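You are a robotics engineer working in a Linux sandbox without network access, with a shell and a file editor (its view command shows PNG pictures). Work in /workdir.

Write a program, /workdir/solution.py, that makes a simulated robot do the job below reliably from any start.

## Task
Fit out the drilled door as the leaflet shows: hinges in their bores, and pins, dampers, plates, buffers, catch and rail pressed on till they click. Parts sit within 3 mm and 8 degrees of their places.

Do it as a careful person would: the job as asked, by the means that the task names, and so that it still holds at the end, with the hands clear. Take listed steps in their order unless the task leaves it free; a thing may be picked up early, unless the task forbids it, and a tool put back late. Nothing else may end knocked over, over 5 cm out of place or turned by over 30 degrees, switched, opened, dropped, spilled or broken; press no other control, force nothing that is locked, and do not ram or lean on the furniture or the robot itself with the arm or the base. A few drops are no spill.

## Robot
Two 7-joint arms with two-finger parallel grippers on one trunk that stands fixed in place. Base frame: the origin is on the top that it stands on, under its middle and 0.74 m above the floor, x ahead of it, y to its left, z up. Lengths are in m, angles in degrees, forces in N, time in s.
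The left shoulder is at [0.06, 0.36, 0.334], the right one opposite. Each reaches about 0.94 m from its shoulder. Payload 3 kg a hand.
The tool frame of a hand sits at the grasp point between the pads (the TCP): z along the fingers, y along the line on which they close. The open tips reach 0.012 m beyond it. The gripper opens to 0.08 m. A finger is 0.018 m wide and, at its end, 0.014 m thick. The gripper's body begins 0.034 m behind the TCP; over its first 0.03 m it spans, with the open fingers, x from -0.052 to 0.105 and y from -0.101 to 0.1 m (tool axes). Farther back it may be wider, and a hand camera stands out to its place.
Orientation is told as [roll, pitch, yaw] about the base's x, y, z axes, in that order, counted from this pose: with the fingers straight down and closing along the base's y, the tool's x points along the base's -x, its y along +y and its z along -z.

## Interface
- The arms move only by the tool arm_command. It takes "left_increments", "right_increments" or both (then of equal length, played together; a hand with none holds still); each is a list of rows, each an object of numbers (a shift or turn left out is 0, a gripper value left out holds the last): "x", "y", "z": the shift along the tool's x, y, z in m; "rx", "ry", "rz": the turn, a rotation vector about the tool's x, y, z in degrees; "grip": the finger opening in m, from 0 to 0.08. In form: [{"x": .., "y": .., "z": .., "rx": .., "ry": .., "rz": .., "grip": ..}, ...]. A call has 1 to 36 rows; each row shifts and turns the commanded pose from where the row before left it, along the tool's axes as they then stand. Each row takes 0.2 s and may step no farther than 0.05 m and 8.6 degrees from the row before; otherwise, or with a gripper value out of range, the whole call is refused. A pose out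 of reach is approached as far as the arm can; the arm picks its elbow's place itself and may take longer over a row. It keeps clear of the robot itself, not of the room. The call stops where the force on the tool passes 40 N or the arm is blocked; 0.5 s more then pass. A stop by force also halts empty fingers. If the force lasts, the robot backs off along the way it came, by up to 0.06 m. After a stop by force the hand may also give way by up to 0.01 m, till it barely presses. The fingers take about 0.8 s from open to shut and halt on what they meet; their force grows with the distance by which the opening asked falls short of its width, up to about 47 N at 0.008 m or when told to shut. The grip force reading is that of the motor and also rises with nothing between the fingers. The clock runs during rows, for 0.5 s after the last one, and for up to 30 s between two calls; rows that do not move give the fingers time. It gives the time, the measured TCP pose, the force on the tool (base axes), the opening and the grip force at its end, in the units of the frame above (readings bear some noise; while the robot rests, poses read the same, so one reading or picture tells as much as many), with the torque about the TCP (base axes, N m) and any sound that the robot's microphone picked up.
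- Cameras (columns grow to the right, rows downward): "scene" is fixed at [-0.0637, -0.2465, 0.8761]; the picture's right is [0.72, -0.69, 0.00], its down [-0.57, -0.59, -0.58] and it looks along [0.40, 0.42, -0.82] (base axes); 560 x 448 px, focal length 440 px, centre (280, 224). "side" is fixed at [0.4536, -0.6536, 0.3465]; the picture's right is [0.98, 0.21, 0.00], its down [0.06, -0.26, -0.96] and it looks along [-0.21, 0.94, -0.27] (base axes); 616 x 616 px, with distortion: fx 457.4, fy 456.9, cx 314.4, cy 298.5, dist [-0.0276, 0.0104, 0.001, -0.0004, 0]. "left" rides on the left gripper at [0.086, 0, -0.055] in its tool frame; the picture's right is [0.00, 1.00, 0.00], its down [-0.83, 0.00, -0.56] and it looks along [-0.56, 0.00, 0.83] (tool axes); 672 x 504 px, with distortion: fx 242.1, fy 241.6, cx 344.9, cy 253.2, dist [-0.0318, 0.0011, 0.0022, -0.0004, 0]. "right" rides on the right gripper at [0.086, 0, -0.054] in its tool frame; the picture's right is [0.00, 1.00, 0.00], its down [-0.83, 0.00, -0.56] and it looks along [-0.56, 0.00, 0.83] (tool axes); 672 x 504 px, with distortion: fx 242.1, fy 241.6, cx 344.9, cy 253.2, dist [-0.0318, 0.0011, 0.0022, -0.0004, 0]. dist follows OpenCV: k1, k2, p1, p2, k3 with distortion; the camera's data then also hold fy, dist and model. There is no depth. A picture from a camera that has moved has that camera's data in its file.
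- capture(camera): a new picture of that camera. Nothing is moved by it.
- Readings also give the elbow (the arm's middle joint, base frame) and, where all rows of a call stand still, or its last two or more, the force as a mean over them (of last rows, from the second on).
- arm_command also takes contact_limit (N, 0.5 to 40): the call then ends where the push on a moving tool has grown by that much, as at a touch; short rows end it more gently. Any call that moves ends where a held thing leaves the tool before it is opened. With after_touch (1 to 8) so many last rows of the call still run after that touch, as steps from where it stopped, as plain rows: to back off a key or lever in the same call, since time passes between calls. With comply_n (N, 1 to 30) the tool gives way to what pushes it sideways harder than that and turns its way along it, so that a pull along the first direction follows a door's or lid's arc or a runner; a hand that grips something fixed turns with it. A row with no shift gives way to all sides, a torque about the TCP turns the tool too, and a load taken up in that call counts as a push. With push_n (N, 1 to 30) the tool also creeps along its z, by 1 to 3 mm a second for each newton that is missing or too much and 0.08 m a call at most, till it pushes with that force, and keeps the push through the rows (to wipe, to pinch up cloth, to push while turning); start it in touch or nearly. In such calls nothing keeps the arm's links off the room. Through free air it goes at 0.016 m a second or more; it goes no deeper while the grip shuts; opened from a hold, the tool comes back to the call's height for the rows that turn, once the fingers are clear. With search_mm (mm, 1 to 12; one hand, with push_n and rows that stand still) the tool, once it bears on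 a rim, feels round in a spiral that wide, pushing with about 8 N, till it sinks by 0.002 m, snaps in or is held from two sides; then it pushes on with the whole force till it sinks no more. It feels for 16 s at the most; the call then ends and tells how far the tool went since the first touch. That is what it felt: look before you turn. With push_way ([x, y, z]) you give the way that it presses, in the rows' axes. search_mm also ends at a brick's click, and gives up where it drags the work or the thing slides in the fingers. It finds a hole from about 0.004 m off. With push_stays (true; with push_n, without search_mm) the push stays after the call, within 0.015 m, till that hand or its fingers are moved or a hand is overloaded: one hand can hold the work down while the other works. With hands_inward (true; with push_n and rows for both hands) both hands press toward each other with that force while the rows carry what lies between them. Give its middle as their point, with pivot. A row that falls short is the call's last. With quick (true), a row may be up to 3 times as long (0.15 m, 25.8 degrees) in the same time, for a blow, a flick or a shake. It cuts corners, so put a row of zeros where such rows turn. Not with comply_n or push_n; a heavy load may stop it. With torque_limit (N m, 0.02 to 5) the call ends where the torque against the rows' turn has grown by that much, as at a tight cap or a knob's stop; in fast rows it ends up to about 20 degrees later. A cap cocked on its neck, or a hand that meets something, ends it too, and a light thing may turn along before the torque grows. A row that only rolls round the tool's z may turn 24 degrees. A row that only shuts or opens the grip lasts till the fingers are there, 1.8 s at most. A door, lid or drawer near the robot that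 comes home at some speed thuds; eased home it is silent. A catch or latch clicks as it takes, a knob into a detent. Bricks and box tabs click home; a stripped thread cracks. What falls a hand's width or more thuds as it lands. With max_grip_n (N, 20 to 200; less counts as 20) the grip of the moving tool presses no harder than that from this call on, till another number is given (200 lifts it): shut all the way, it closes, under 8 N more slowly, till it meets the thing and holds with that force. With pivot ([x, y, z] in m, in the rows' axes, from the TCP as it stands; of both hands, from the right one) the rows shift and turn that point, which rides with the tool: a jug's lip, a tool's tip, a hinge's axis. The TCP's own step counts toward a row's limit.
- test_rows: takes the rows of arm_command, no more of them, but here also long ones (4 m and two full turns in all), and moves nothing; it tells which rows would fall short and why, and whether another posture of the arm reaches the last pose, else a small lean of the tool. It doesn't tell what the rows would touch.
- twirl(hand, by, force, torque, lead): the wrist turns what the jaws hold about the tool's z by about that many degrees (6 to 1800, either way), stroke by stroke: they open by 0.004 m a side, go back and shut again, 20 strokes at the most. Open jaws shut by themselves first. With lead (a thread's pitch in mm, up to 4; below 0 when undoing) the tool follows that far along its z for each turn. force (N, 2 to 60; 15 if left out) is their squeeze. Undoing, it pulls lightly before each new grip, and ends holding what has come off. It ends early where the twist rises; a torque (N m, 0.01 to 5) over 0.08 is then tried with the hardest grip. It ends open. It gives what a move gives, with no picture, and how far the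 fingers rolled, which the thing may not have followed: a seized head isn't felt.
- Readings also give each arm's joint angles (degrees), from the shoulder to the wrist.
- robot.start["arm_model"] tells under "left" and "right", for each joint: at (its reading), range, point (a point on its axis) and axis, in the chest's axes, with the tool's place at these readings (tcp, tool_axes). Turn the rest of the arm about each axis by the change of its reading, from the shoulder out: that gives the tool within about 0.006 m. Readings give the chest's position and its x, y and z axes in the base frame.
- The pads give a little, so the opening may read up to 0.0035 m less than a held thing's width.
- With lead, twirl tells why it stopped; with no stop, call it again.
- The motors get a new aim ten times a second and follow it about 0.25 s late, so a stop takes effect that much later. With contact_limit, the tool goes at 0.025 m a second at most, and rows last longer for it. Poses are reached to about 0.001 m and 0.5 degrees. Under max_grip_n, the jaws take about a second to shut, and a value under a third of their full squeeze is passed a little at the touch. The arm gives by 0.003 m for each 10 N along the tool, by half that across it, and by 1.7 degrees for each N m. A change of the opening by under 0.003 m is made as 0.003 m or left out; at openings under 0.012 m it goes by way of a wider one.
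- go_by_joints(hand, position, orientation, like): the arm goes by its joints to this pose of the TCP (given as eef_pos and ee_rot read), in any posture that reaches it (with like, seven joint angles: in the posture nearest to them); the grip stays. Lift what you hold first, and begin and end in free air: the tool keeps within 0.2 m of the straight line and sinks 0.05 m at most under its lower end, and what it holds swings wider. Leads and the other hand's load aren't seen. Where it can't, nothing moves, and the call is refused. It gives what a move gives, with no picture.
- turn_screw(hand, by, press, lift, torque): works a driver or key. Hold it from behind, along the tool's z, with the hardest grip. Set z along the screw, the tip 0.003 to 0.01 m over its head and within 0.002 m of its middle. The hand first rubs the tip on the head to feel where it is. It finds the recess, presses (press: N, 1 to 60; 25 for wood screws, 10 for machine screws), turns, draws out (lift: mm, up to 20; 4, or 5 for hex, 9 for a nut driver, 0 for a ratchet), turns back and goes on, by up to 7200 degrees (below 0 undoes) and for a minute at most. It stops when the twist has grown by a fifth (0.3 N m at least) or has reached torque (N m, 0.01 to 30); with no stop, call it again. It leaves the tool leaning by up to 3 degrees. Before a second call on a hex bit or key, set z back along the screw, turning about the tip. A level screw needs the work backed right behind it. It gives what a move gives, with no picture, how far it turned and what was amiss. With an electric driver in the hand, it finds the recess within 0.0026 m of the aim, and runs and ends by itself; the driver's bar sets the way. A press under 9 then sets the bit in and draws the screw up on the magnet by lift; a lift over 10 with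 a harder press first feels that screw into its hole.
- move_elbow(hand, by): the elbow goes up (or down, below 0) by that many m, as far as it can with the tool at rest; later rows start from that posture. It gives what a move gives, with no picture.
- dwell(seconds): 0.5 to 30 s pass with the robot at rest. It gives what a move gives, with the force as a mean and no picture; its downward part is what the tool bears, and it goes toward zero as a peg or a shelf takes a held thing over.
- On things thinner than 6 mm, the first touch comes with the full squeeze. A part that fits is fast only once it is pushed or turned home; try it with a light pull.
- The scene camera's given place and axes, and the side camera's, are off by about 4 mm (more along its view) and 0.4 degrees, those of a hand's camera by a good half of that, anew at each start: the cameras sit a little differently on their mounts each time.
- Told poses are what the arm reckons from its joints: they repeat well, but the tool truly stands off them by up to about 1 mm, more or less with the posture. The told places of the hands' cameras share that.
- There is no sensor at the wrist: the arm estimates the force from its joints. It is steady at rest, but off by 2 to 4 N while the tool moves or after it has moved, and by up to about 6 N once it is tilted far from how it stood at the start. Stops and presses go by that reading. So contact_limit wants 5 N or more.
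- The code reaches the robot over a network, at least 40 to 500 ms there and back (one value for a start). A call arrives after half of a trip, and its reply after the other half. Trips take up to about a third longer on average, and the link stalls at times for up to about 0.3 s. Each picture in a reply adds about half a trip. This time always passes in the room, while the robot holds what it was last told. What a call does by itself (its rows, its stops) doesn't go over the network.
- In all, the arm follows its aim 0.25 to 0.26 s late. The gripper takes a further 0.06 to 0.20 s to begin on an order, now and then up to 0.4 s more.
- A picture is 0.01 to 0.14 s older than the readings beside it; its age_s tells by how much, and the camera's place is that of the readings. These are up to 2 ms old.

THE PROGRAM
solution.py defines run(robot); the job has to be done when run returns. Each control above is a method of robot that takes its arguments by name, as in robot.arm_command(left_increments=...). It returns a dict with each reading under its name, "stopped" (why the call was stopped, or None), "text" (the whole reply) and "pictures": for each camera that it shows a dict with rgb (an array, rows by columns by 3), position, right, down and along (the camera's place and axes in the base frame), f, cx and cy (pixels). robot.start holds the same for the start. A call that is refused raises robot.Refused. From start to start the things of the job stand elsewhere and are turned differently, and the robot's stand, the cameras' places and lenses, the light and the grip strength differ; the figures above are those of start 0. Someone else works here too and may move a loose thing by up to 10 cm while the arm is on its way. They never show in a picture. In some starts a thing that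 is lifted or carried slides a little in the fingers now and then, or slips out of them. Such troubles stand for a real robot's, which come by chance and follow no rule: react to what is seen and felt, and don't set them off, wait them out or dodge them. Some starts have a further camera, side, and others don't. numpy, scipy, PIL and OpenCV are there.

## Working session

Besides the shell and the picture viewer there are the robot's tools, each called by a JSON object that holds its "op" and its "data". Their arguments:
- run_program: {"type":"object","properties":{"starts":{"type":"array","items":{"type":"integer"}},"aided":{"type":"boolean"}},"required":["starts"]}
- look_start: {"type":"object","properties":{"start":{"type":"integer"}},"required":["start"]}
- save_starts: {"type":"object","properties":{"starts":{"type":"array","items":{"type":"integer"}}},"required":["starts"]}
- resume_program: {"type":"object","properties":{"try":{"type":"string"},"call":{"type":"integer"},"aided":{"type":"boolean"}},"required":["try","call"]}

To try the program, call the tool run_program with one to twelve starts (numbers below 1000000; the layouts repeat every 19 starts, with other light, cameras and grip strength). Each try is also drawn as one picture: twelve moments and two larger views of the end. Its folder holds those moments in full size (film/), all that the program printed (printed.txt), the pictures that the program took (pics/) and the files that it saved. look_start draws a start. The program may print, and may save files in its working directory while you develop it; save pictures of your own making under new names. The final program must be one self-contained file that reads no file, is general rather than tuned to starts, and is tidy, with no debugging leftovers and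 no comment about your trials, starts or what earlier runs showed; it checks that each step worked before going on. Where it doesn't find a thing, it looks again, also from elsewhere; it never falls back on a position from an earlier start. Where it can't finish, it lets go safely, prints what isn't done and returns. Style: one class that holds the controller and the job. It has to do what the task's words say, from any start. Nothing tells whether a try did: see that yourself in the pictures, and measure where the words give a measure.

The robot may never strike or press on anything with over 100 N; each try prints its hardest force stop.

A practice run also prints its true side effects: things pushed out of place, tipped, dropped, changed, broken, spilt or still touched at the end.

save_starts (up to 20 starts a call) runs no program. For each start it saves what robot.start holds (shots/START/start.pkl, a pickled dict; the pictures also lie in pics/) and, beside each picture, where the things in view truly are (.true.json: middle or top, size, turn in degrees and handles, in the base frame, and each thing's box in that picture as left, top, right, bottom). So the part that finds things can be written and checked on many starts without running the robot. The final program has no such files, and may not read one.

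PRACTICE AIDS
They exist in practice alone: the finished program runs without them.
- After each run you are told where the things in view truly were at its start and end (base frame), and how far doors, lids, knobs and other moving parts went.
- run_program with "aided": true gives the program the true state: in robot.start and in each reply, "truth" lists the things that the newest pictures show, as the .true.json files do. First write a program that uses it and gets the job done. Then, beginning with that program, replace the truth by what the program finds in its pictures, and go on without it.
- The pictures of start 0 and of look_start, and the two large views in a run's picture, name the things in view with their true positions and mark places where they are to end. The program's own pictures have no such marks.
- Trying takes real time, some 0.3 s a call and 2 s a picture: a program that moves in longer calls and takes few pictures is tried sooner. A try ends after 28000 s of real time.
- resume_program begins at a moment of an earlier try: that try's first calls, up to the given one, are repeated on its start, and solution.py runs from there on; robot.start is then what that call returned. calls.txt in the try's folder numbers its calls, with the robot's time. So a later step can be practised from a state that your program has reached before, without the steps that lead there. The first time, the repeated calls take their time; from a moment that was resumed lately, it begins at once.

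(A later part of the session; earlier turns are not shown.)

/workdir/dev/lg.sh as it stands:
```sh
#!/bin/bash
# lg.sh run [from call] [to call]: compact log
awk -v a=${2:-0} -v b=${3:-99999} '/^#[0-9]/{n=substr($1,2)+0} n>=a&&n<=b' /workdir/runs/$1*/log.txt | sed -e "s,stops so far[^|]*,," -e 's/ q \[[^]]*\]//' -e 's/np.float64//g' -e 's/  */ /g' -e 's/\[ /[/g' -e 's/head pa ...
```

```bash
cd /workdir; head -30 runs/014_start4/calls.txt | cut -c1-200; W=230 dev/lg.sh 014_start4 0 135 | cut -c1-170 | head -210
```

```text
1 1.3 s arm_command
2 3.6 s arm_command
3 6.6 s go_by_joints
4 8.9 s go_by_joints
5 9.2 s capture
6 11.7 s go_by_joints
7 13.8 s go_by_joints
8 16.0 s go_by_joints
9 18.1 s go_by_joints
10 18.5 s capture
11 29.1 s go_by_joints
12 31.2 s go_by_joints
13 33.7 s go_by_joints
14 36.2 s go_by_joints
15 38.6 s go_by_joints
16 39.0 s capture
17 42.3 s go_by_joints
18 42.6 s capture
19 46.0 s go_by_joints
20 46.3 s capture
21 49.6 s go_by_joints
22 50.0 s capture
23 52.9 s go_by_joints
24 55.2 s go_by_joints
25 57.3 s go_by_joints
26 60.6 s go_by_joints
27 63.0 s go_by_joints
28 65.5 s go_by_joints
29 65.9 s capture
30 69.2 s go_by_joints
#1 t1 L [-0.1 0. -37.1] x3 -> [610.4 187.7 350.4] [0. -0.1 0. ] F [-0.4 -0.2 -1.3] gap 79.9 
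#2 t4 R [0. 0. -93.4] x7 -> [489.3 -262.7 349.7] [0. 0. 0.] F [0. 0. 0.2] gap 79.9 
#3 t7 R J err [0.1 1.1 0.1] dq 0 -> [335.4 -634.4 381.5] [0.1 0. -44.8] F [0.2 0.5 -0.6] gap 79.9 
#4 t9 L J err [-0.8 0. 0.1] dq 1 -> [329.2 150. 380.1] [0. -0.2 0. ] F [-0.7 -1.1 0.5] gap 79.9 
 view 1 main/persist/find_workplace
#6 t12 L J err [0.2 0.8 0.4] dq 0 -> [424.6 383. 382.3] [-0.2 -0.1 22.5] F [-1.8 -2.7 0. ] gap 79.9 
#7 t14 L J err [-0.2 0.6 -0.3] dq 0 -> [335.1 635.9 381.1] [-0.3 -0.1 44.9] F [-0.8 -1.5 1.1] gap 79.9 
#8 t16 R J err [0.6 0.9 0.4] dq 0 -> [425.2 -381.3 382.4] [-0.1 0.2 -22.5] F [-1.9 -0.6 -0.8] gap 79.9 
#9 t18 R J err [0.4 1.6 -0.3] dq 1 -> [330.4 -148.4 379.7] [0.1 0. -0.2] F [-1. -0.6 0. ] gap 79.9 
 view 2 main/persist/find_workplace
 workplace [(array([306.9, 40.6, 9. ]), (0.0), (0.6)), (array([286.9, 41.4, 27. ]), (0.0), (0.67)), (array([480.7, 69.5, -0. ]), (-0.9), (0.58))]
#11 t29 R J err [0.4 0.7 0. ] dq 0 -> [425.7 -381.6 381.9] [0.1 -0.1 -22.7] F [-1.3 1.1 0.4] gap 79.9 
#12 t31 R J err [-0.2 0. 0.1] dq 0 -> [335.1 -635.5 381.5] [0.3 0.1 -45.1] F [-2.1 0.8 0.1] gap 79.9 
#13 t34 L J err [-0. 0.1 -0. ] dq 0 -> [484.2 427.5 301.3] [-0.3 -0.6 -49.3] F [-1.6 0.1 -1.5] gap 79.9 
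#14 t36 L J err [0.1 -0.4 -0.1] dq 0 -> [460.8 156.2 216.4] [0.4 -0.4 -143.1] F [-0.5 -0.6 0.3] gap 79.9 
#15 t39 L J err [-0.4 0.6 -0.1] dq 4 -> [266.5 -38. 131.9] [0.1 0. 122.9] F [-1.2 0.2 0.1] gap 79.9 
 view 3 main/persist/calibrate
#17 t42 L J err [-0.3 0.4 0.2] dq 1 -> [266.6 -38.2 132.2] [0. -0.1 -152.2] F [-1.3 0.4 -0.2] gap 79.9 
 view 4 main/persist/calibrate
#19 t46 L J err [-0.1 0.5 0.5] dq 2 -> [266.8 -38.1 132.5] [-0.2 0. -62.1] F [-1.5 0.2 -0.2] gap 79.9 
 view 5 main/persist/calibrate
#21 t50 L J err [-0.3 -0. -0.1] dq 6 -> [266.6 -38.6 131.9] [0. -0.2 22.9] F [-1.1 0.4 0.7] gap 79.9 
 view 6 main/persist/calibrate
 calibrated 4 0.89 [292. 44. 27.] [-0. -0.1 -0.3] [0.4 1.7 -2.4] [-1.6 -0.5 -1.2]
#23 t53 L J err [0.3 0.6 0.2] dq 1 -> [459.6 154.8 216.5] [-0.7 1.6 30.1] F [-0.7 -1.2 -0.5] gap 79.9 
#24 t55 L J err [-0.1 0.9 -0.6] dq 0 -> [484.3 426.2 300.9] [-1.6 0.7 37.5] F [-1.1 -0.6 0.1] gap 79.9 
#25 t57 L J err [0.1 0.3 0.1] dq 0 -> [335.4 635.6 381.5] [-0.1 0.1 45.1] F [-0.1 -1.7 -0.5] gap 79.9 
#26 t61 R J err [0.1 -0.4 -0.2] dq 1 -> [482.2 -437.8 301.6] [0.4 -0.4 47.8] F [-0.4 -0.2 0.6] gap 79.9 
#27 t63 R J err [-0.6 0.2 0.3] dq 1 -> [468.8 -175.3 217.1] [-0.4 -0.2 140.8] F [0.2 0.3 0. ] gap 79.9 
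#28 t66 R J err [0. -0.4 0.3] dq 3 -> [291.9 23.6 132.3] [-0.2 -0.1 -126.2] F [-1. -0.2 0.3] gap 79.9 
 view 7 main/persist/calibrate
#30 t69 R J err [0.2 -0.5 0.2] dq 0 -> [292.1 23.5 132.2] [-0.1 -0.2 148.7] F [-1.8 -0.5 0.1] gap 79.9 
 view 8 main/persist/calibrate
#32 t73 R J err [0.3 -0.3 0. ] dq 4 -> [292.2 23.7 132. ] [-0.2 -0.3 58.9] F [-1. 0.1 0.3] gap 79.9 
 view 9 main/persist/calibrate
#34 t76 R J err [-0.1 -0.4 -0.1] dq 1 -> [291.8 23.6 131.9] [0. -0.2 -26.5] F [-0.7 1.3 -1.2] gap 79.9 
 view 10 main/persist/calibrate
 calibrated 4 0.88 [289.5 44.2 27. ] [-0. -0.1 0.2] [1.9 1.1 1.4] [-1.2 1.8 -0.5]
#36 t80 R J err [0.1 0.2 -0.1] dq 1 -> [469.5 -176.2 216.6] [0. -0.2 -32.5] F [-0.3 0.4 0.2] gap 79.9 
#37 t82 R J err [-0.3 -0.4 0.5] dq 0 -> [481.6 -438.8 302. ] [0.1 0.1 -38.8] F [-0.9 1.2 -0.4] gap 79.9 
#38 t85 R J err [0.7 0.2 -0. ] dq 0 -> [336. -635.3 381.4] [-0.1 0.1 -44.9] F [-0.2 0.6 -0.1] gap 79.9 
#39 t88 L J err [-0.7 1.1 -0. ] dq 1 -> [401.9 500.2 267.3] [5.1 15.8 22.1] F [-1.3 -0.6 -0.4] gap 79.9 
#40 t90 L J err [-0.6 -0.2 -0.1] dq 0 -> [380.6 341.6 172.4] [-0.6 30.4 -5. ] F [-2.4 -0.1 1. ] gap 79.9 
 view 11 persist/survey_table/survey
#42 t94 L J err [-0.1 -0.4 0.4] dq 1 -> [516.6 533.8 182. ] [4.2 17.6 57.5] F [-0.7 -1.5 2.3] gap 79.9 
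 view 12 persist/survey_table/survey
#44 t97 L J err [0.1 0.4 -0.2] dq 1 -> [453.8 290.3 201.4] [11.5 31.7 25. ] F [-1.5 -0.8 0.8] gap 79.9 
#45 t98 L J err [-0.1 0.3 -0.4] dq 1 -> [452.1 167. 193.5] [7.5 32.3 4.5] F [-1.1 0.9 1.2] gap 79.9 
 view 13 persist/survey_table/survey
#47 t102 L J err [0.2 0.9 0. ] dq 1 -> [173.9 -8.5 182.3] [-8.1 20.9 -141.6] F [-0.5 0.1 -1. ] gap 79.9 
 view 14 persist/survey_table/survey
#49 t106 L J err [0.2 1.2 0.5] dq 0 -> [390.6 337.2 198.4] [-5.9 21. -36.4] F [-2. -0.3 -0.5] gap 79.9 
#50 t108 L J err [0.7 0.2 -0.2] dq 1 -> [214. 599. 213.2] [-12.8 24.3 62.1] F [-0.1 -2.3 2. ] gap 79.9 
 view 15 persist/survey_table/survey
#52 t112 L J err [-0.7 0.5 0.2] dq 1 -> [316.1 513.6 165.5] [-29.9 17.4 18.5] F [-0.4 -1.5 2.1] gap 79.9 
#53 t115 L J err [-0.7 0.4 0.5] dq 6 -> [438.8 531.4 173.8] [-9.6 -20.6 -53.6] F [-0.3 -1. 0.6] gap 79.9 
 view 16 persist/survey_table/survey
#55 t118 L J err [-0.8 -0.2 0.5] dq 2 -> [387.4 341.2 184.6] [-14.8 -22.9 -92.4] F [0.3 -1.1 2.6] gap 79.9 
#56 t120 L J err [-1.1 -0. -0. ] dq 2 -> [426.9 44.1 215. ] [-8.5 -21.8 -177.2] F [-1. -0.9 -0.4] gap 79.9 
 view 17 persist/survey_table/survey
 refit board [4.2 3.4 -0. ] [-0. -0. -0.1] 6160.25 10286.27
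 refit door [1.7 0.4 -0. ] [-0. -0. -0.3] 4676.95 6939.79
 refit leaflet [1.4 2.6 -0. ] [0. -0. 0.2] 2434.85 5790.94
 found rail [310.6 -270.9 39.5] 0
 found hinge [326. 293.9 43. ] 136.15
 found hinge [431.8 298.1 43.4] 119.13
 found damper [363.5 480.2 11.2] 100.44
 found damper [440.9 403.1 19.8] 93.9
 found plate [251.7 319.2 20.8] 92.12
 found plate [319. 425.3 20.6] 63.78
#58 t146 L J err [-0.1 -0.6 -0. ] dq 2 -> [432.3 436.3 273.7] [-21.1 18.8 -57.8] F [-1.3 -1.1 -0.4] gap 79.9 
#59 t148 L J err [-0.3 -0.2 0.4] dq 1 -> [335. 635.1 381.8] [0. -0.1 45.3] F [0.7 -0.9 -0.7] gap 79.9 
#60 t151 R J err [0.3 0.9 -0.5] dq 2 -> [478.5 -323.3 219.7] [7.7 2.6 32.1] F [-2.8 0.6 1.3] gap 79.9 
 view 18 persist/survey_table/survey
#62 t153 R J err [0.4 -0. -0.4] dq 0 -> [322.3 -346.3 189.3] [19.6 13.9 26.7] F [-1.6 0.5 -0.2] gap 79.9 
 view 19 persist/survey_table/survey
#64 t156 R J err [0.5 1. -0.2] dq 2 -> [332.8 -184.4 186.2] [5.1 30.6 61.9] F [0. 0.3 -0.4] gap 79.9 
#65 t158 R J err [-0.2 0.7 -0.1] dq 0 -> [206.7 25.8 198.5] [-6.4 32.3 95.6] F [0.4 0.5 -0.3] gap 79.9 
 view 20 persist/survey_table/survey
#67 t162 R J err [0.5 -0.1 -0.4] dq 1 -> [351.7 -201.1 152.9] [36.2 19.5 133.3] F [0.1 0.9 -0.2] gap 79.9 
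#68 t165 R J err [0.7 -0. -0. ] dq 4 -> [549.1 -398.6 201.3] [1.5 -11.4 129.3] F [0.2 1. 0.6] gap 79.9 
 view 21 persist/survey_table/survey
#70 t168 R J err [0.4 -0.2 -0.3] dq 1 -> [387.9 -95.1 214.5] [7.2 -8.3 -166.7] F [-0.7 1. 1.1] gap 79.9 
 view 22 persist/survey_table/survey
#72 t172 R J err [0.9 0.4 -0.2] dq 1 -> [422.2 -388.5 206.2] [-3.1 -16.5 138.9] F [-2.1 0.4 -0.6] gap 79.9 
 view 23 persist/survey_table/survey
#74 t175 R J err [-0.1 2. -0.3] dq 3 -> [371.2 -153.3 219.9] [5.9 -10.7 172.3] F [0.1 -0.3 -0.1] gap 79.9 
#75 t177 R J err [-0. 1.2 -0.4] dq 1 -> [181.8 -1.3 219. ] [15.5 -4.5 -154.2] F [-0.8 0.4 0.2] gap 79.9 
 view 24 persist/survey_table/survey
 refit board [-2.3 -0.3 0. ] [-0. 0. 0.3] 13685.17 18221.66
 refit door [-2.4 -0.5 -0. ] [0. -0. 0.3] 6329.72 8203.01
 refit leaflet [-0.3 0.2 -0. ] [0. -0. 0.2] 2992.23 6529.09
 found rail [309.8 -271.2 39.5] 0
 found catch [220.8 -316.9 23.5] 45.82
 found pin [136.1 -249.3 7. ] 44.61
 found buffer [272.5 -320.1 16. ] 41.09
 found buffer [381.9 -300.7 16.8] 32.2
 found pin [320. -243. 15.1] 25.26
 found pin [259.2 -230.3 14.4] 25.2
 found pin [240.7 -196.9 25. ] 20.79
 CHECKPOINT 76
#77 t210 R J err [0.3 0. 0. ] dq 0 -> [442.8 -270.8 302.6] [3.5 8.4 80.3] F [-2.1 1.5 0.5] gap 79.9 
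#78 t213 R J err [-0.2 0.1 -0. ] dq 0 -> [335.1 -635.4 381.4] [-0.1 0. -45.4] F [0.2 0.5 -0.3] gap 79.9 
#79 t216 L J err [0.4 0.4 0. ] dq 6 -> [383.8 232.3 116.6] [-8.7 17.3 -37. ] F [-0.8 -0.4 0.5] gap 79.9 
 view 25 fetch/inspect/close_views
#81 t220 L J err [0.5 0.5 0.2] dq 1 -> [367.7 276.4 116.5] [-6.5 -19.3 -101.4] F [-1.4 -1.6 0.9] gap 79.9 
 view 26 fetch/inspect/close_views
#83 t222 L J err [0.2 0.3 0.2] dq 2 -> [351.2 267.5 121.5] [-4.9 -16.2 -155.7] F [-1.7 -0.8 1.3] gap 79.9 
#84 t224 L J err [0.5 0.5 0.1] dq 2 -> [348.5 273.7 131. ] [-7.8 -20.4 153. ] F [-0.7 -0.2 -0.6] gap 79.9 
 view 27 fetch/inspect/close_views
 inspect hinge [(135, 'hinge', (1.0)), (11, 'damper', (-0.0)), (-10, 'damper', (-0.0)), (-10, 'damper', (-0.0))] [326.6 294.6 43.6]
 TRUTH hinge [325. 295. 44.] yaw -90.0 tilt 0 mine-true [1.6 -0.4 -0.4] my tilt 0 yaw -90
 plans hinge [('l', 'F', 2.3), ('l', 'M', 18.4), ('r', 'F', 2.7), ('r', 'M', 18.6)]
#86 t229 L [0 0 0] x1 [23.0] -> [348.2 273.9 130.7] [-7.8 -20.4 152.9] F [-2.2 0.3 -0.5] gap 22.6 
#87 t232 L J err [0.2 0.9 0.3] dq 1 -> [350.4 274.7 135.4] [-16.6 2.6 -105. ] F [-0.4 -1.3 1.3] gap 22.6 
#88 t235 L J err [0.3 0.6 0.7] dq 4 -> [345.9 295.2 106.4] [0. 14.7 -0.2] F [-0.5 -1.7 1.5] gap 22.6 
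 view 28 fetch/take/approach
 refit hinge [-0.4 0.5 0.2] [-0.2 -0.4 -0. ] 338.87 516.02
#90 t237 L [1.3 0.2 21.7] x2 -> [338.9 295.4 85.3] [0. 14.8 0.2] F [-1.2 -0.3 1.5] gap 22.6 
#91 t239 L [-0.2 -0.1 13.5] x7 {cl: 6} -> [335.3 295.6 72.4] [-0.4 14.5 -0.2] F [-1.6 -0.7 0.7] gap 22.6 
 reached [0.4 0.3 -0.1] [0.2 -0.1 0.1]
#92 t240 L [0 0 0] x1 [0.0] -> [335.5 295.5 72.5] [-0.4 14.4 -0.2] F [-1.7 -1. 0.6] gap 15.5 
#93 t242 L [7.5 -0.2 -29.1] x7 -> [335.5 295.6 103.4] [-0.4 14.4 -0.2] F [-1.3 -0.2 -0.8] gap 15.5 
 CHECKPOINT 93
#94 t244 L [1.2 -0. -53.8] x3 -> [347.7 295.3 155.6] [-0.3 14.6 -0.3] F [-1.7 0.1 -1. ] gap 15.5 
#95 t246 L J err [-0. 0.6 0.2] dq 2 -> [369.6 203.9 179.9] [-3.3 13.1 -2.2] F [-2.1 -0.4 -0.2] gap 15.5 
#96 t248 L J err [0.2 0.4 0.3] dq 1 -> [372.6 136.6 155.9] [0. 14.8 0. ] F [-0.5 0.3 -0.2] gap 15.5 
#97 t250 L [-25.7 12.7 46.3] x4 -> [385.6 149.9 104.4] [0. 14.9 0.6] F [-1.6 -1.1 0. ] gap 15.5 
 view 29 insert/hold_over/sight_door
 refit door [1.9 0.3 -0. ] [-0. -0. -0.4] 565.2 621.98
 refit hinge [0.6 -0.5 -0.3] [0.4 0.1 -0.9] 307.27 535.46
 TRUTH hinge [375. 150. 76.] yaw -89.0 tilt 1 mine-true [1.7 -0.9 -0.5] my tilt 0 yaw -90
#99 t251 L [-4.1 0.1 7.8] x1 -> [386.8 149.8 95.8] [-0.5 15.1 0.4] F [-1.8 -0.6 -0.3] gap 15.5 
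#100 t252 L [-0.7 0.2 -0.2] x1 -> [388. 150.2 95.5] [-0.5 15.1 0.4] F [-2.1 -1.7 -0.1] gap 15.5 
#101 t256 L [-4.7 0. 18.1] x10 {cl: 8} -> [388.7 150.2 78.9] [-0.3 15. 0.5] F [-1.5 -0.8 3.1] gap 15.5 row 10 (left hand): TOUCH
 height 0.08 of 12
 pushed 0.08 [1. 0.3] 0
#102 t257 L [0 0 0] x1 [23.0] -> [388.7 150.2 78.8] [-0.3 15. 0.5] F [-1.4 -0.9 2.6] gap 22.6 
#103 t258 L [0. 0. -35.] x3 -> [396.6 150.8 113.2] [-0.3 15. 0.5] F [-2.7 -0.9 -0.3] gap 22.6 
 view 30 insert/sight_door
 refit door [-0.1 0.1 0.1] [-0. -0. -0.] 589.7 633.33
 TRUTH hinge [378. 150. 50.] yaw -89.0 tilt 2 mine-true [0.6 -0.9 0. ] my tilt 0 yaw -90
 SEATED hinge True
 CHECKPOINT 104
#105 t260 L [0.5 -0. -1.7] x1 -> [397.2 150.5 114.5] [-0.3 15. 0.5] F [-2.4 0.2 -1. ] gap 22.6 
#106 t262 L [0 0 0] x1 [80.0] -> [397.2 150.5 114.3] [-0.3 15. 0.5] F [-2.3 0.1 -0.9] gap 79.9 
#107 t263 L J err [0.5 0.6 0. ] dq 7 -> [359.1 225.7 149.9] [9.7 20.5 -17.1] F [-2.1 -0.3 -0.8] gap 79.9 
#108 t265 L J err [-0. 1. 0.1] dq 0 -> [465.7 255. 115.4] [11.8 21.2 -21. ] F [-2.4 -0.2 0.6] gap 79.9 
 view 31 fetch/inspect/close_views
#110 t269 L J err [-0. 0.3 0.5] dq 0 -> [443.7 298.9 118. ] [-16.5 4.9 -45.5] F [-1.7 -2. 0.4] gap 79.9 
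 view 32 fetch/inspect/close_views
#112 t272 L J err [-0.4 0.3 0.5] dq 1 -> [443.5 401.1 205.1] [-17.5 0.6 -110.2] F [-0.8 -1.1 -0.7] gap 79.9 
#113 t274 L J err [0.2 -0.5 -0.2] dq 0 -> [414.6 251.4 121.5] [-2.7 -20.3 175.3] F [-1. 0.5 1.3] gap 79.9 
 view 33 fetch/inspect/close_views
 inspect hinge [(166, 'hinge', (1.0)), (62, 'hinge', (0.9)), (43, 'hinge', (1.0)), (18, 'plate', (-0.1))] [431.5 298.6 44. ]
 TRUTH hinge [430. 299. 44.] yaw -81.0 tilt 0 mine-true [1.5 -0.4 0. ] my tilt 0 yaw -81
 plans hinge [('l', 'F', 1.6), ('l', 'M', 17.8), ('r', 'F', 2.2), ('r', 'M', 18.6)]
#115 t280 L [0 0 0] x1 [23.0] -> [414.7 251.7 121.6] [-2.7 -20.3 175.4] F [-0.9 0.5 1.2] gap 22.9 
#116 t284 L J err [-0.2 -0.4 -0.2] dq 2 -> [389.9 126.9 174. ] [2.2 -4.7 -63.3] F [-0.8 -0.6 0.8] gap 22.9 
#117 t286 L J err [0.2 0.3 0.6] dq 7 -> [440.5 300.3 108.1] [-0.1 -0.1 9. ] F [-1.9 -1.4 2.4] gap 22.9 
 view 34 fetch/take/approach
 refit hinge [-0.1 -0.5 0.1] [-0.1 -0.1 -0.3] 323.38 567.79
#119 t288 L [0.5 -0.5 21.5] x2 -> [439.9 298.6 85.5] [-0.1 0. 8.4] F [-0.6 -0.7 0.7] gap 22.9 
#120 t289 L [-0.4 1. -1.1] x1 -> [440.3 300.5 87.2] [-0.1 0. 8.4] F [-1.5 -1.1 0.1] gap 22.9 
#121 t290 L [0.3 -0.8 0.6] x1 -> [439.9 299.2 87. ] [-0.1 0. 8.8] F [-1.2 -1.1 0.9] gap 22.9 
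#122 t293 L [-0.3 0.4 14.4] x8 {cl: 6} -> [439.7 299.7 72.1] [-0.3 -0.3 8.6] F [-1.3 -0.6 0.8] gap 22.9 
 reached [0.4 0.1 0.5] [0.1 -0.2 -0. ]
#123 t294 L [0 0 0] x1 [0.0] -> [439.7 299.6 72.2] [-0.3 -0.3 8.6] F [-1.4 -0.6 0.8] gap 15.5 
#124 t296 L [-0.2 -0.2 -30. ] x6 -> [439.9 300.3 102.4] [-0.3 -0.3 8.6] F [-2.3 0.4 -1.8] gap 15.5 
 CHECKPOINT 124
#125 t298 L [-15.7 11.1 -52.7] x3 -> [453.3 314.3 155.5] [-0.3 -0.3 8.6] F [-1.9 -0.9 -1.8] gap 15.5 
#126 t300 L J err [-0.4 -1.1 0.1] dq 1 -> [385.6 -62.1 155.1] [0.1 -0.3 -0.1] F [-1.4 0.3 -0.1] gap 15.5 
#127 t301 L [-0.3 1.1 51.1] x4 -> [386.2 -60.1 103.6] [0. -0.3 -0.5] F [-0.8 -0.6 0.3] gap 15.5 
 view 35 insert/hold_over/sight_door
 refit door [1.6 0.4 -0.2] [0. -0. 0.1] 389.19 444.33
 refit hinge [1.5 0.1 -0.7] [0.6 -0.7 -0.9] 260.02 550.14
 TRUTH hinge [376. -60. 75.] yaw -90.0 tilt 1 mine-true [2.8 -0.3 -0.1] my tilt 1 yaw -91
#129 t303 L [-1. 0.5 8.1] x1 -> [387.9 -59.6 95.9] [-0.9 0.6 0.8] F [-2.2 -0.6 0. ] gap 15.5 
#130 t304 L [0.7 -0. 0.4] x1 -> [386.9 -59.5 95.5] [-0.4 0.4 0.7] F [-0.8 -1.8 0.7] gap 15.5 
#131 t307 L [-0.3 -0.3 19. ] x10 {cl: 8} -> [387.5 -59.6 78.5] [-0.5 0.2 0.8] F [0.9 0.8 5.2] gap 15.5 
 height -0.0 of 12
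 pushed -0.0 [0.6 0.2] 0
#132 t309 L [0 0 0] x1 [23.0] -> [387.4 -59.6 78.4] [-0.5 0.2 0.8] F [-1.1 0.4 1.5] gap 23.3 
#133 t310 L [0. 0. -35.] x3 -> [387. -58.8 111.5] [-0.3 0.6 0.8] F [-0.8 -0.7 -1.2] gap 23.3 
 view 36 insert/sight_door
 refit door [0.1 0.2 0.2] [0. -0. -0.1] 397.51 436.12
 TRUTH hinge [377. -60. 50.] yaw -89.0 tilt 0 mine-true [2.3 -0.3 0.1] my tilt 0 yaw -90
 SEATED hinge True
 CHECKPOINT 134
#135 t312 L [0. -0. -3.5] x1 -> [387. -58.9 114.9] [-0.3 0.6 0.8] F [-0.5 -0.3 -0.5] gap 23.3 
```

```bash
cd /workdir; cat > dev/tb.py <<'E'
import re,sys,collections
for run in sys.argv[1:]:
    L=open(f'/workdir/runs/{run}/log.txt').read().split('\n'); pt=pw=0; S=collections.defaultdict(lambda:[0,0,0]); pend=[]
    for l in L:
        m=re.match(r'#(\d+) t(\d+) w(\d+) (\w) (.*)',l)
        if m:
            t,w=int(m[2]),int(m[3]); k='J' if m[5].startswith('J') else 'push' if 'push_n' in l else 'cl' if 'contact_limit' in l else 'grip' if m[5].startswith('[0 0 0]') else 'glide'
            if any('plans' in p for p in pend): k='after plan'
            elif any('found' in p or 'workplace' in p for p in pend): k='after survey'
            elif any('view' in p for p in pend): k+=' after view'
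            S[k][0]+=1; S[k][1]+=t-pt; S[k][2]+=w-pw; pt,pw=t,w; pend=[]
        else: pend.append(l)
    print(run,'sim',pt,'wall',pw)
    for k,v in sorted(S.items(),key=lambda kv:-kv[1][2]): print('  %-18s n %4d sim %5d wall %5d'%(k,*v))
E
python dev/tb.py 014_start4 014_start11; awk '/^#[0-9]/{n=$1;t=$2} /SETBACK|SEATED|PRESSED|pushed|searched|REFUSED/{print n,t,substr($0,1,330)}' runs/014_start11/log.txt | cut -c1-330 | head -90
```

```text
014_start4 sim 2807 wall 4213
  J                  n  451 sim   994 wall  1181
  J after view       n  128 sim   449 wall   601
  glide              n  206 sim   304 wall   468
  after plan         n   31 sim   248 wall   414
  cl                 n   65 sim   230 wall   402
  after survey       n   14 sim   206 wall   374
  push               n   29 sim    73 wall   264
  grip               n   93 sim   144 wall   240
  glide after view   n   64 sim   125 wall   213
  grip after view    n   13 sim    34 wall    56
014_start11 sim 2001 wall 3545
  J                  n  358 sim   734 wall  1066
  J after view       n   97 sim   288 wall   502
  glide              n  208 sim   242 wall   402
  push               n   50 sim   116 wall   390
  after plan         n   22 sim   148 wall   276
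  after survey       n   12 sim   137 wall   269
  cl                 n   55 sim   134 wall   258
  grip               n   81 sim   109 wall   187
  glide after view   n   62 sim    74 wall   159
  grip after view    n   10 sim    19 wall    36
#100 t223     pushed 0.29 [ 0.7 -0.1] 0
#102 t226     SEATED hinge True
#140 t288     searched -2.12 [1.1 2.6]
#140 t288     pushed -2.12 [1.1 2.6] 0
#142 t290     SEATED hinge True
#164 t324 #- go_by_joints REFUSED it found no way there; nothing moved {'hand': 'left', 'position': [0.338, 0.319, 0.135], 'orientation': [14.898, -2.056, 75.37], 'like': [126.535, 39.627, -104.169, 164.508, 45.177, 55.318, 53.0]}
#167 t331     SETBACK no place to look from
#171 t335     SETBACK no place to look from
#175 t340     SETBACK no place to look from
#179 t345     SETBACK no place to look from
#225 t436     pushed -1.05 [-0.1  1.2] 1
#227 t440     SEATED pin True
#309 t587 #- go_by_joints REFUSED it found no way there; nothing moved {'hand': 'left', 'position': [0.322, 0.013, 0.142], 'orientation': [-7.138, -13.41, -82.86], 'like': [-15.136, 1.772, 67.834, 153.097, 32.479, 21.333, -61.0]}
#329 t620     pushed -2.02 [-0.3 -0. ] 1
#331 t623     SEATED pin True
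#372 t688     searched 4.17 [-1.3  2.4]
#374 t692     pushed -0.6 [-1.   1.1] 0
#376 t694     SEATED pin False
#386 t704     PRESSED pin 1.96 1 False
#402 t738 #- go_by_joints REFUSED it found no way there; nothing moved {'hand': 'right', 'position': [0.163, -0.063, 0.104], 'orientation': [-0.0, 0.002, -69.541], 'like': [-39.681, 32.58, 92.936, 165.698, -66.406, 35.93, -175.0]}
#402 t738 #- go_by_joints REFUSED it found no way there; nothing moved {'hand': 'right', 'position': [0.163, -0.063, 0.104], 'orientation': [-0.0, 0.002, -69.541], 'like': [-39.681, 32.58, 92.936, 165.698, -66.406, 35.93, -175.0]}
#402 t738     SETBACK no free way for the right arm
#420 t779 #- go_by_joints REFUSED it found no way there; nothing moved {'hand': 'right', 'position': [0.163, -0.063, 0.104], 'orientation': [-0.0, 0.0, -68.086], 'like': [-41.481, 25.203, 96.434, 166.683, -58.94, 29.602, -181.0]}
#420 t779 #- go_by_joints REFUSED it found no way there; nothing moved {'hand': 'right', 'position': [0.163, -0.063, 0.104], 'orientation': [-0.0, 0.0, -68.086], 'like': [-41.481, 25.203, 96.434, 166.683, -58.94, 29.602, -181.0]}
#420 t779     SETBACK no free way for the right arm
#434 t801     SETBACK the pin is not where it was
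#448 t866     SETBACK the pin is not where it was
#511 t997     pushed 4.25 [0.9 1.2] 0
#513 t1001     SEATED pin False
#525 t1015     PRESSED pin 1.38 1 False
#562 t1085     SETBACK the damper has slipped away
#603 t1152     pushed 0.56 [0.7 1.1] 1
#605 t1155     SEATED damper True
#638 t1214     pushed -0.01 [-0.3 -0.2] 1
#640 t1217     SEATED damper True
#677 t1271     pushed -0.18 [ 1.5 -0.6] 1
#679 t1274     SEATED plate True
#704 t1311 #- go_by_joints REFUSED it found no way there; nothing moved {'hand': 'left', 'position': [0.486, 0.28, 0.162], 'orientation': [27.321, 3.545, -98.799], 'like': [40.128, 0.631, -41.954, 151.835, -95.607, -2.139, -5.25]}
#704 t1311 #- go_by_joints REFUSED it found no way there; nothing moved {'hand': 'left', 'position': [0.473, 0.358, 0.141], 'orientation': [24.103, 7.567, -83.315], 'like': [34.183, -0.315, -43.103, 155.576, -88.849, 6.178, -6.4]}
#704 t1311     SETBACK no free way for the left arm
#722 t1347     searched 2.3 [-0.4 -2.4]
#723 t1349     pushed 0.2 [ 0.5 -2.4] 1
#725 t1352     SEATED plate True
#740 t1379     SETBACK the buffer has been moved
#834 t1524     pushed -1.1 [-0.1  0.4] 1
#836 t1527     SEATED buffer True
#895 t1622     SETBACK the buffer has slid in the fingers
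#908 t1646     SETBACK the buffer has been moved
#939 t1690     SETBACK the buffer has slipped away
#968 t1748     SETBACK the buffer has been moved
#998 t1792     pushed 1.8 [0.7 3.2] 0
#1000 t1795     SEATED buffer False
#1012 t1809     PRESSED buffer 3.42 0 False
#1012 t1809     SETBACK the buffer does not click
#1021 t1822     PRESSED buffer 3.6 0 False
#1021 t1822     SETBACK the buffer does not click
#1031 t1834     PRESSED buffer 3.7 0 False
#1031 t1834     SETBACK the buffer does not click
#1040 t1847     PRESSED buffer 3.13 0 False
#1040 t1847     SETBACK the buffer does not click
#1049 t1860     PRESSED buffer 3.53 0 False
#1049 t1860     SETBACK the buffer does not click
#1058 t1872     PRESSED buffer 3.1 0 False
#1058 t1872     SETBACK the buffer does not click
#1067 t1884     PRESSED buffer 3.41 0 False
#1067 t1884     SETBACK the buffer does not click
#1078 t1899     PRESSED buffer 3.49 0 False
#1078 t1899     SETBACK the buffer does not click
#1088 t1913     PRESSED buffer 3.54 0 False
#1088 t1913     SETBACK the buffer does not click
#1098 t1926     PRESSED buffer 3.56 0 False
#1098 t1926     SETBACK the buffer does not click
#1109 t1941     PRESSED buffer 3.61 0 False
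#1109 t1941     SETBACK the buffer does not click
#1119 t1954     PRESSED buffer 3.53 0 False
#1119 t1954     SETBACK the buffer does not click
#1128 t1966     PRESSED buffer 3.53 0 False
#1128 t1966     SETBACK the buffer does not click
#1139 t1982     PRESSED buffer 3.21 0 False
#1139 t1982     SETBACK the buffer does not click
#1150 t1996     PRESSED buffer 3.66 0 False
#1150 t1996     SETBACK the buffer does not click
```

```bash
cd /workdir; awk '/^#[0-9]/{n=substr($1,2)+0} n>=120&&n<=190' runs/014_start11/log.txt | sed -e "s,stops so far[^|]*,," -e 's/np.float64//g' -e 's/  */ /g' -e 's/\[ /[/g' -e 's/ w[0-9]* / /' | cut -c1-260
```

```text
#120 t254 L [-0. -0. -30.] x7 -> [392.6 573.2 102.6] [0. 0. 78.6] F [0.5 -0.2 -3.2] gap 15.5 q [-45, 4, 12, 157, -2, 20, 48] head pan, tilt: [22.2, 64.5]
 CHECKPOINT 120
#121 t256 L [10.6 -16. -52.7] x3 -> [406.6 561.1 155.7] [0. 0. 78.6] F [-0.3 0.5 -2.3] gap 15.5 q [-43, -6, 13, 156, 3, 30, 47] head pan, tilt: [22.2, 64.5]
#122 t257 L J err [0.2 0.7 0.1] dq 1 -> [406.8 562.3 181.3] [0. 0. 78.6] F [0.8 0.7 -1.6] gap 15.5 q [-36, -10, 6, 155, 2, 34, 47] head pan, tilt: [22.2, 64.5]
#123 t259 L J err [0.1 0.1 -0.1] dq 1 -> [464.6 321.5 168.4] [-0.1 -0.1 39.3] F [0.3 1.7 -1.6] gap 15.5 q [0, -7, 6, 155, 1, 32, 44] head pan, tilt: [22.2, 64.5]
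#124 t261 L J err [-0.2 0.1 -0. ] dq 1 -> [369.1 89.6 155.2] [-0.2 0. -0.1] F [1.6 1.7 0.2] gap 15.5 q [37, -4, 4, 154, 1, 30, 40] head pan, tilt: [22.2, 64.5]
#125 t262 L [-18.6 0. 50.7] x4 -> [388.6 90.3 104.4] [0.1 -0.1 0.3] F [0. 1.6 0.3] gap 15.5 q [36, 7, 3, 152, -2, 22, 41] head pan, tilt: [22.2, 64.5]
 view 35 insert/hold_over/sight_door
 refit door [0.3 0. -0.5] [0. -0. 0.1] 357.37 401.38
 refit hinge [2.8 0.1 -0.2] [0.7 -1.5 -1. ] 263.31 546.1
#127 t265 R J err [-0.2 -0.1 -0.1] dq 1 -> [465. -396. 314.3] [22.1 9.3 -44.8] F [0.3 -0.2 0.5] gap 80.1 q [-30, -26, 16, 149, 36, 59, 11] head pan, tilt: [22.2, 64.5]
#128 t266 R J err [-0. 0.7 -0.4] dq 1 -> [437.8 -176.6 252.7] [29.4 29.7 -51.7] F [-0.6 -2.4 -0.2] gap 80.1 q [-10, -22, 27, 156, 71, 48, 23] head pan, tilt: [22.2, 64.5]
#129 t268 R J err [-0.3 -0.3 -0.1] dq 1 -> [310.8 -57.8 181.5] [12.2 44.9 -76.3] F [-1.4 -1.2 0.3] gap 80.1 q [7, -18, 41, 164, 107, 39, 35] head pan, tilt: [22.2, 64.5]
 view 36 insert/hold_over/sight_load/close_views
#131 t271 R J err [0.1 -0.3 -0.6] dq 1 -> [349.9 -156.4 178.9] [38.2 2. 7.9] F [-0.9 -1.4 0.9] gap 80.1 q [19, -16, 6, 164, 66, 43, -38] head pan, tilt: [22.2, 64.5]
#132 t274 R J err [0.1 0.3 0.6] dq 2 -> [295.3 -75.2 227.3] [-10.4 -20.2 129.2] F [-1. -1.3 0.6] gap 80.1 q [23, -28, 26, 164, 52, 39, -120] head pan, tilt: [22.2, 64.5]
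 view 37 insert/hold_over/sight_load/close_views
 sighted [(80.14054173505889), (80.39159265547775)] [-1.5 -0. -0. ] 0 [-1.8 2.2 -2.2] [0.8 2.8 1. ]
#134 t277 R J err [-0.3 -0.5 0.2] dq 2 -> [447.1 -311.9 303.9] [7.2 -13.2 44.5] F [-0.2 -0.4 1.1] gap 80.1 q [-14, -29, 15, 152, 27, 55, -61] head pan, tilt: [22.2, 64.5]
#135 t279 R J err [-0.5 0. -0. ] dq 0 -> [334.9 -635.3 381.3] [0.2 -0.1 -45. ] F [0. -0.5 1.6] gap 80.1 q [-48, -30, 2, 141, 2, 69, -1] head pan, tilt: [22.2, 64.5]
 TRUTH hinge [379. 90. 76.] yaw -90.0 tilt 1 mine-true [1.7 1.7 -2.2] my tilt 2 yaw -90
#136 t280 L [2.6 -1.2 6.8] x1 -> [385.6 89.7 97.9] [-1.1 -1.1 0.3] F [0.8 1.4 0.7] gap 15.5 q [36, 8, 4, 153, -1, 18, 41] head pan, tilt: [22.2, 64.5]
#137 t280 L [-0.2 -0.6 0.3] x1 -> [386.5 88.3 97.8] [-1.9 -1.4 0. ] F [0.2 1.3 0.2] gap 15.5 q [36, 8, 4, 153, 0, 17, 40] head pan, tilt: [22.2, 64.5]
#138 t281 L [0.7 0.8 0.1] x1 -> [384.9 88.4 97.4] [-1.2 -1.7 0. ] F [1. 0.3 -0.2] gap 15.5 q [36, 8, 3, 153, -2, 17, 41] head pan, tilt: [22.2, 64.5]
#139 t283 L [0.1 0.8 18.7] x10 {'contact_limit': 8} -> [384.9 89. 90.2] [-1.3 -1.7 0. ] F [-0.4 0.7 2. ] gap 15.5 q [36, 9, 3, 153, -2, 16, 42] head pan, tilt: [22.2, 64.5] | stopped in row 6 (left hand): TOUCH
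 height 9.5 of 12
#140 t288 L [0 0 0] x3 {'push_n': 12, 'search_mm': 4, 'push_way': [0.03, 0.02, 1.0]} -> [386. 90.6 78.6] [-0.5 -2.1 0.5] F [-0.5 0.5 2. ] gap 15.5 q [38, 11, 2, 153, -5, 14, 44] the left tool went since the first touch: [0.0009, 0.0015, -0.0117] | head pan, ti
 searched -2.12 [1.1 2.6]
 pushed -2.12 [1.1 2.6] 0
#141 t289 L [0 0 0] x1 [23.0] -> [385.9 90.7 78.5] [-0.5 -2.1 0.5] F [-0.7 0.3 1.4] gap 23.5 q [38, 11, 2, 153, -5, 14, 44] head pan, tilt: [22.2, 64.5]
#142 t290 L [0. 0. -35.] x3 -> [384.8 90.9 113.1] [-0.5 -2.1 0.5] F [1.4 -0.3 0.7] gap 23.5 q [37, 4, 2, 154, -3, 20, 43] head pan, tilt: [22.2, 64.5]
 view 38 insert/sight_door
 refit door [-0.2 -0.1 0.1] [0. -0. -0.1] 384.3 415.27
 TRUTH hinge [377. 90. 50.] yaw -90.0 tilt 0 mine-true [1.5 -0.6 -0.1] my tilt 0 yaw -90
 SEATED hinge True
 CHECKPOINT 143
#144 t291 L [-0.1 -0. -1.9] x1 -> [384.8 91. 115.1] [-0.5 -2.1 0.5] F [0.9 -0.2 -0.3] gap 23.5 q [37, 4, 2, 154, -3, 20, 43] head pan, tilt: [22.2, 64.5]
#145 t292 L [0 0 0] x1 [80.0] -> [384.8 91. 115. ] [-0.5 -2.1 0.5] F [0.9 -0.2 -0.2] gap 79.6 q [37, 4, 2, 154, -3, 20, 43] head pan, tilt: [22.2, 64.5]
#146 t294 L J err [-0.8 0.4 -0.5] dq 2 -> [279.1 -73.8 133.9] [0.5 -5.1 -65. ] F [0.6 1.1 -0.8] gap 79.6 q [44, 9, 18, 144, -8, 23, 4] head pan, tilt: [22.2, 64.5]
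#147 t295 L J err [0.1 0.5 -0.6] dq 1 -> [280. -73.7 108.8] [0.6 -5. -65.1] F [0.3 0.7 0.8] gap 79.6 q [50, 13, 12, 143, -9, 19, 5] head pan, tilt: [22.2, 64.5]
 view 39 fetch/inspect/close_views
#149 t298 L J err [0.2 0.5 -0.3] dq 2 -> [248.9 -90.1 114.8] [-10.8 -4.7 -152.6] F [1. 0.6 0.2] gap 79.6 q [39, 18, 27, 132, -4, 43, -85] head pan, tilt: [22.2, 64.5]
 view 40 fetch/inspect/close_views
#151 t301 L J err [0.3 0.6 0.2] dq 0 -> [222.5 -69.5 109. ] [3.6 -6. 119. ] F [0.2 -0.7 0.4] gap 79.6 q [20, 17, 46, 141, -15, 34, -163] head pan, tilt: [22.2, 64.5]
 view 41 fetch/inspect/close_views
 inspect pin [(28, 'pin', (1.0)), (19, 'pin', (-1.0)), (19, 'pin', (1.0)), (13, 'pin', (1.0))] [288.4 -45.2 24.1]
 TRUTH pin [287. -45. 24.] yaw -90.0 tilt 0 mine-true [1.4 -0.2 0.1] my tilt 0 yaw -90
 plans pin [('l', 'F', 5.1), ('l', 'M', 18.6), ('r', 'F', 5.4), ('r', 'M', 18.6)]
#153 t308 L [0 0 0] x1 [19.0] -> [222.6 -69.5 108.9] [3.6 -6. 119.1] F [0.1 -0.7 0.4] gap 18.9 q [20, 17, 46, 141, -15, 34, -163] head pan, tilt: [22.2, 64.5]
#154 t310 L J err [-0.5 0.7 -0.4] dq 2 -> [282.6 -45.9 128.6] [0. 0.1 -165. ] F [-1. 0.1 -1.5] gap 18.9 q [56, 8, 5, 145, -2, 28, -102] head pan, tilt: [22.2, 64.5]
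#155 t311 L J err [0.2 0.6 -0.2] dq 4 -> [283.3 -46. 103.8] [0. 0.1 -165. ] F [0.5 -0.4 2. ] gap 18.9 q [56, 11, 5, 144, -3, 24, -102] head pan, tilt: [22.2, 64.5]
#156 t312 L [-0.4 0.6 30. ] x3 -> [282.7 -46.9 73.7] [0. 0.1 -165. ] F [0.3 -0.1 1.6] gap 18.9 q [56, 16, 5, 144, -4, 20, -101] head pan, tilt: [22.2, 64.5]
 view 42 fetch/take/approach
 refit pin [-0.1 -0.3 0. ] [-0. 0. -0.] 35.47 44.7
#158 t313 L [0.3 0.1 20.9] x2 -> [283.1 -46.7 53.4] [0. 0.1 -165. ] F [0.2 -0.5 0.9] gap 18.9 q [56, 20, 4, 143, -5, 17, -100] head pan, tilt: [22.2, 64.5]
#159 t315 L [-0.2 0.2 14.6] x8 {'contact_limit': 6} -> [283.2 -47.2 39. ] [0. -0.4 -165. ] F [-0.1 -0.3 1.2] gap 18.9 q [55, 22, 5, 142, -5, 15, -100] head pan, tilt: [22.2, 64.5]
 reached [0.1 0.3 -0.2] [-0. -0.4 0. ]
#160 t316 L [0 0 0] x1 [0.0] -> [283.2 -46.8 38.9] [0. -0.4 -165. ] F [-0.3 1.3 1.9] gap 11.2 q [55, 22, 5, 142, -5, 15, -100] head pan, tilt: [22.2, 64.5]
#161 t318 L [-0.2 0. -30. ] x7 -> [283.5 -46.6 68.8] [0. -0.4 -165. ] F [0.5 1.3 -1.8] gap 11.2 q [57, 17, 4, 144, -2, 19, -102] head pan, tilt: [22.2, 64.5]
 CHECKPOINT 161
#162 t319 L [-0.3 0. -48.1] x3 -> [283.3 -46.8 116.7] [0. -0.4 -165. ] F [0.3 -0.4 -1.2] gap 11.2 q [55, 9, 6, 144, -1, 26, -103] head pan, tilt: [22.2, 64.5]
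#163 t322 L J err [-0.1 0.8 -0.5] dq 4 -> [319.7 25. 120.7] [-6.4 3.1 -120.3] F [0.4 -1.5 0.4] gap 11.2 q [88, 7, -34, 147, 6, 34, -72] head pan, tilt: [22.2, 64.5]
#164 t324 L J err [0.3 0.2 0.2] dq 5 -> [327.9 75.9 137.3] [-11.1 7.7 -76.6] F [0.2 -0.4 -0.1] gap 11.2 q [124, 3, -78, 149, 12, 43, -40] head pan, tilt: [22.2, 64.5]
#- go_by_joints REFUSED it found no way there; nothing moved {'hand': 'left', 'position': [0.338, 0.319, 0.135], 'orientation': [14.898, -2.056, 75.37], 'like': [126.535, 39.627, -104.169, 164.508, 45.177, 55.318, 53.0]}
#165 t328 L J err [0.1 0.2 0. ] dq 2 -> [453.9 423.3 180.8] [-11.1 -7.9 94.3] F [1.4 -0.2 -0.7] gap 11.2 q [108, 33, -104, 159, 53, 29, 51] head pan, tilt: [22.2, 64.5]
#166 t329 L J err [-0.4 -0.1 -0.6] dq 2 -> [381.7 340.6 118. ] [0.1 -0.7 120.3] F [1.6 1. 1.3] gap 11.2 q [116, 34, -97, 165, 61, 38, 82] head pan, tilt: [22.2, 64.5]
#167 t331 L [5.2 16.8 48.3] x4 -> [369.9 328.4 70.1] [0.1 -0.1 119.8] F [1. 1.3 0.4] gap 11.2 q [101, 27, -76, 164, 72, 27, 76] head pan, tilt: [22.2, 64.5]
 view 43 insert/hold_over/sight_door
 refit door [-0.2 -0.1 0.3] [-0. 0. -0.1] 483.43 561.84
 refit pin [0. 0. 0.] [0. 0. -0.] 0 0
 SETBACK no place to look from
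 CHECKPOINT 168
#169 t333 L [-4.8 -17.1 -49.1] x3 -> [382.1 341. 120.3] [-0.1 -0.1 119.8] F [1.3 0.6 -0.7] gap 11.2 q [118, 33, -99, 165, 61, 37, 82] head pan, tilt: [22.2, 64.5]
#170 t334 L J err [-0.1 0.3 0.1] dq 2 -> [383.4 341.4 119.2] [-0.2 -0.5 105.3] F [-0.5 -0.6 -0.2] gap 11.2 q [118, 30, -100, 165, 58, 35, 70] head pan, tilt: [22.2, 64.5]
#171 t335 L [9.7 15.7 49.2] x4 -> [371. 328.1 70.1] [0.3 -0.4 104.8] F [-0.3 1.4 0.6] gap 11.2 q [97, 21, -74, 165, 65, 22, 66] head pan, tilt: [22.2, 64.5]
 view 44 insert/hold_over/sight_door
 refit door [0.1 0.2 0.1] [-0. -0. 0.] 322.4 374.45
 refit pin [0.5 1.1 0.5] [1.1 0. -0. ] 18.0 42.13
 SETBACK no place to look from
 CHECKPOINT 172
#173 t338 L [-9.2 -15. -48.6] x3 -> [383.6 341.2 118.7] [0.3 -0.4 104.9] F [0.6 0.4 -0.9] gap 11.2 q [118, 28, -100, 165, 56, 34, 70] head pan, tilt: [22.2, 64.5]
#174 t339 L J err [0.1 0.6 -0.4] dq 2 -> [382. 340.5 118.2] [0.3 0.6 119.7] F [0.1 0.9 0.1] gap 11.2 q [117, 31, -99, 165, 61, 37, 82] head pan, tilt: [22.2, 64.5]
#175 t340 L [4.6 17.4 48.9] x4 -> [369.5 326.8 70.2] [0.3 0.6 120.3] F [1.2 1. 1.2] gap 11.2 q [100, 24, -75, 164, 71, 25, 77] head pan, tilt: [22.2, 64.5]
 view 45 insert/hold_over/sight_door
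 refit door [0.1 -0.1 -0.1] [-0. 0. 0.] 483.43 560.02
 refit pin [0. 0. 0.] [-0. 0. -0.] 0 0
 SETBACK no place to look from
 CHECKPOINT 176
#177 t342 L [-4. -16.8 -48.5] x3 -> [381.6 339.3 118.4] [0.3 0.5 120.4] F [0. 0.4 -1.3] gap 11.1 q [118, 30, -100, 165, 60, 36, 83] head pan, tilt: [22.2, 64.5]
#178 t343 L J err [0.1 0.6 -0.2] dq 2 -> [382.1 340.4 118.3] [0.3 0.6 120.3] F [-0.2 -0.1 -0.5] gap 11.1 q [117, 31, -99, 165, 61, 37, 82] head pan, tilt: [22.2, 64.5]
#179 t345 L [4.5 17.5 49.2] x4 -> [369. 327.4 69.7] [0.3 0.6 119.8] F [0.9 0.7 0.9] gap 11.1 q [99, 23, -75, 164, 70, 25, 77] head pan, tilt: [22.2, 64.5]
 view 46 insert/hold_over/sight_door
 refit door [-0.3 -0. -0.3] [-0. -0. -0.] 352.72 421.36
 refit pin [0. 0. 0.] [-0. -0. -0.] 0 0
 SETBACK no place to look from
 CHECKPOINT 180
#181 t347 L [-4.2 -16.9 -49. ] x3 -> [381.5 339.6 118.2] [0.4 0.6 119.9] F [0.2 -0.4 -0.5] gap 11.1 q [118, 30, -100, 165, 60, 36, 83] head pan, tilt: [22.2, 64.5]
#182 t368 L J err [-0.4 0.3 -0.3] dq 0 -> [381. 339.9 143. ] [0.4 0.6 119.9] F [0.6 0.1 -2.1] gap 11.1 q [123, 38, -106, 166, 59, 44, 83] head pan, tilt: [22.2, 64.5]
#183 t370 L J err [-0.4 0.2 0.1] dq 1 -> [342.7 -108.5 222.1] [-0.1 0.1 56.7] F [1. 0.9 -0.1] gap 11.1 q [132, 31, -77, 124, 38, 55, 90] head pan, tilt: [22.2, 64.5]
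#184 t372 L J err [0.4 0.2 0.1] dq 3 -> [353.7 -64.7 133.4] [12.7 9.6 56.8] F [0.1 0.3 0.3] gap 11.1 q [87, 21, -35, 126, 32, 51, 84] head pan, tilt: [22.2, 64.5]
#185 t374 L J err [0.7 0.5 0. ] dq 0 -> [371.5 -64.3 175.9] [9. 22. 53.2] F [-1. 1.1 -0.4] gap 11.1 q [46, 12, 2, 127, 30, 50, 78] head pan, tilt: [22.2, 64.5]
#186 t376 L J err [-0.1 0.7 -0.2] dq 3 -> [411.1 -50. 257.7] [-5.1 21.2 44. ] F [-0.2 0.5 -1.2] gap 11.1 q [7, 3, 38, 129, 27, 47, 71] head pan, tilt: [22.2, 64.5]
#187 t378 L J err [0.1 -0.1 -0.6] dq 2 -> [446.2 -16.1 273.5] [-9.6 8.9 38.5] F [0.4 0.7 1. ] gap 11.1 q [-37, -4, 79, 131, 21, 44, 67] head pan, tilt: [22.2, 64.5]
#188 t380 L J err [0.1 0.8 0.3] dq 4 -> [468.5 41.7 186. ] [-0.2 0. 34.8] F [0.5 -0.8 0.6] gap 11.1 q [-78, -17, 116, 132, 23, 42, 57] head pan, tilt: [22.2, 64.5]
#189 t381 L J err [0.3 0.5 0.3] dq 3 -> [431.4 155.9 162.1] [6.2 0.2 6.8] F [1.7 -1. 0.2] gap 11.1 q [-76, 6, 105, 148, -18, 38, 50] head pan, tilt: [22.2, 64.5]
#190 t383 L J err [-0.2 0.5 -0.3] dq 1 -> [332.6 180.2 117.8] [0.3 0.6 -29.7] F [0.9 -1.1 1.3] gap 11.1 q [-80, 28, 100, 165, -55, 34, 42] head pan, tilt: [22.2, 64.5]
```

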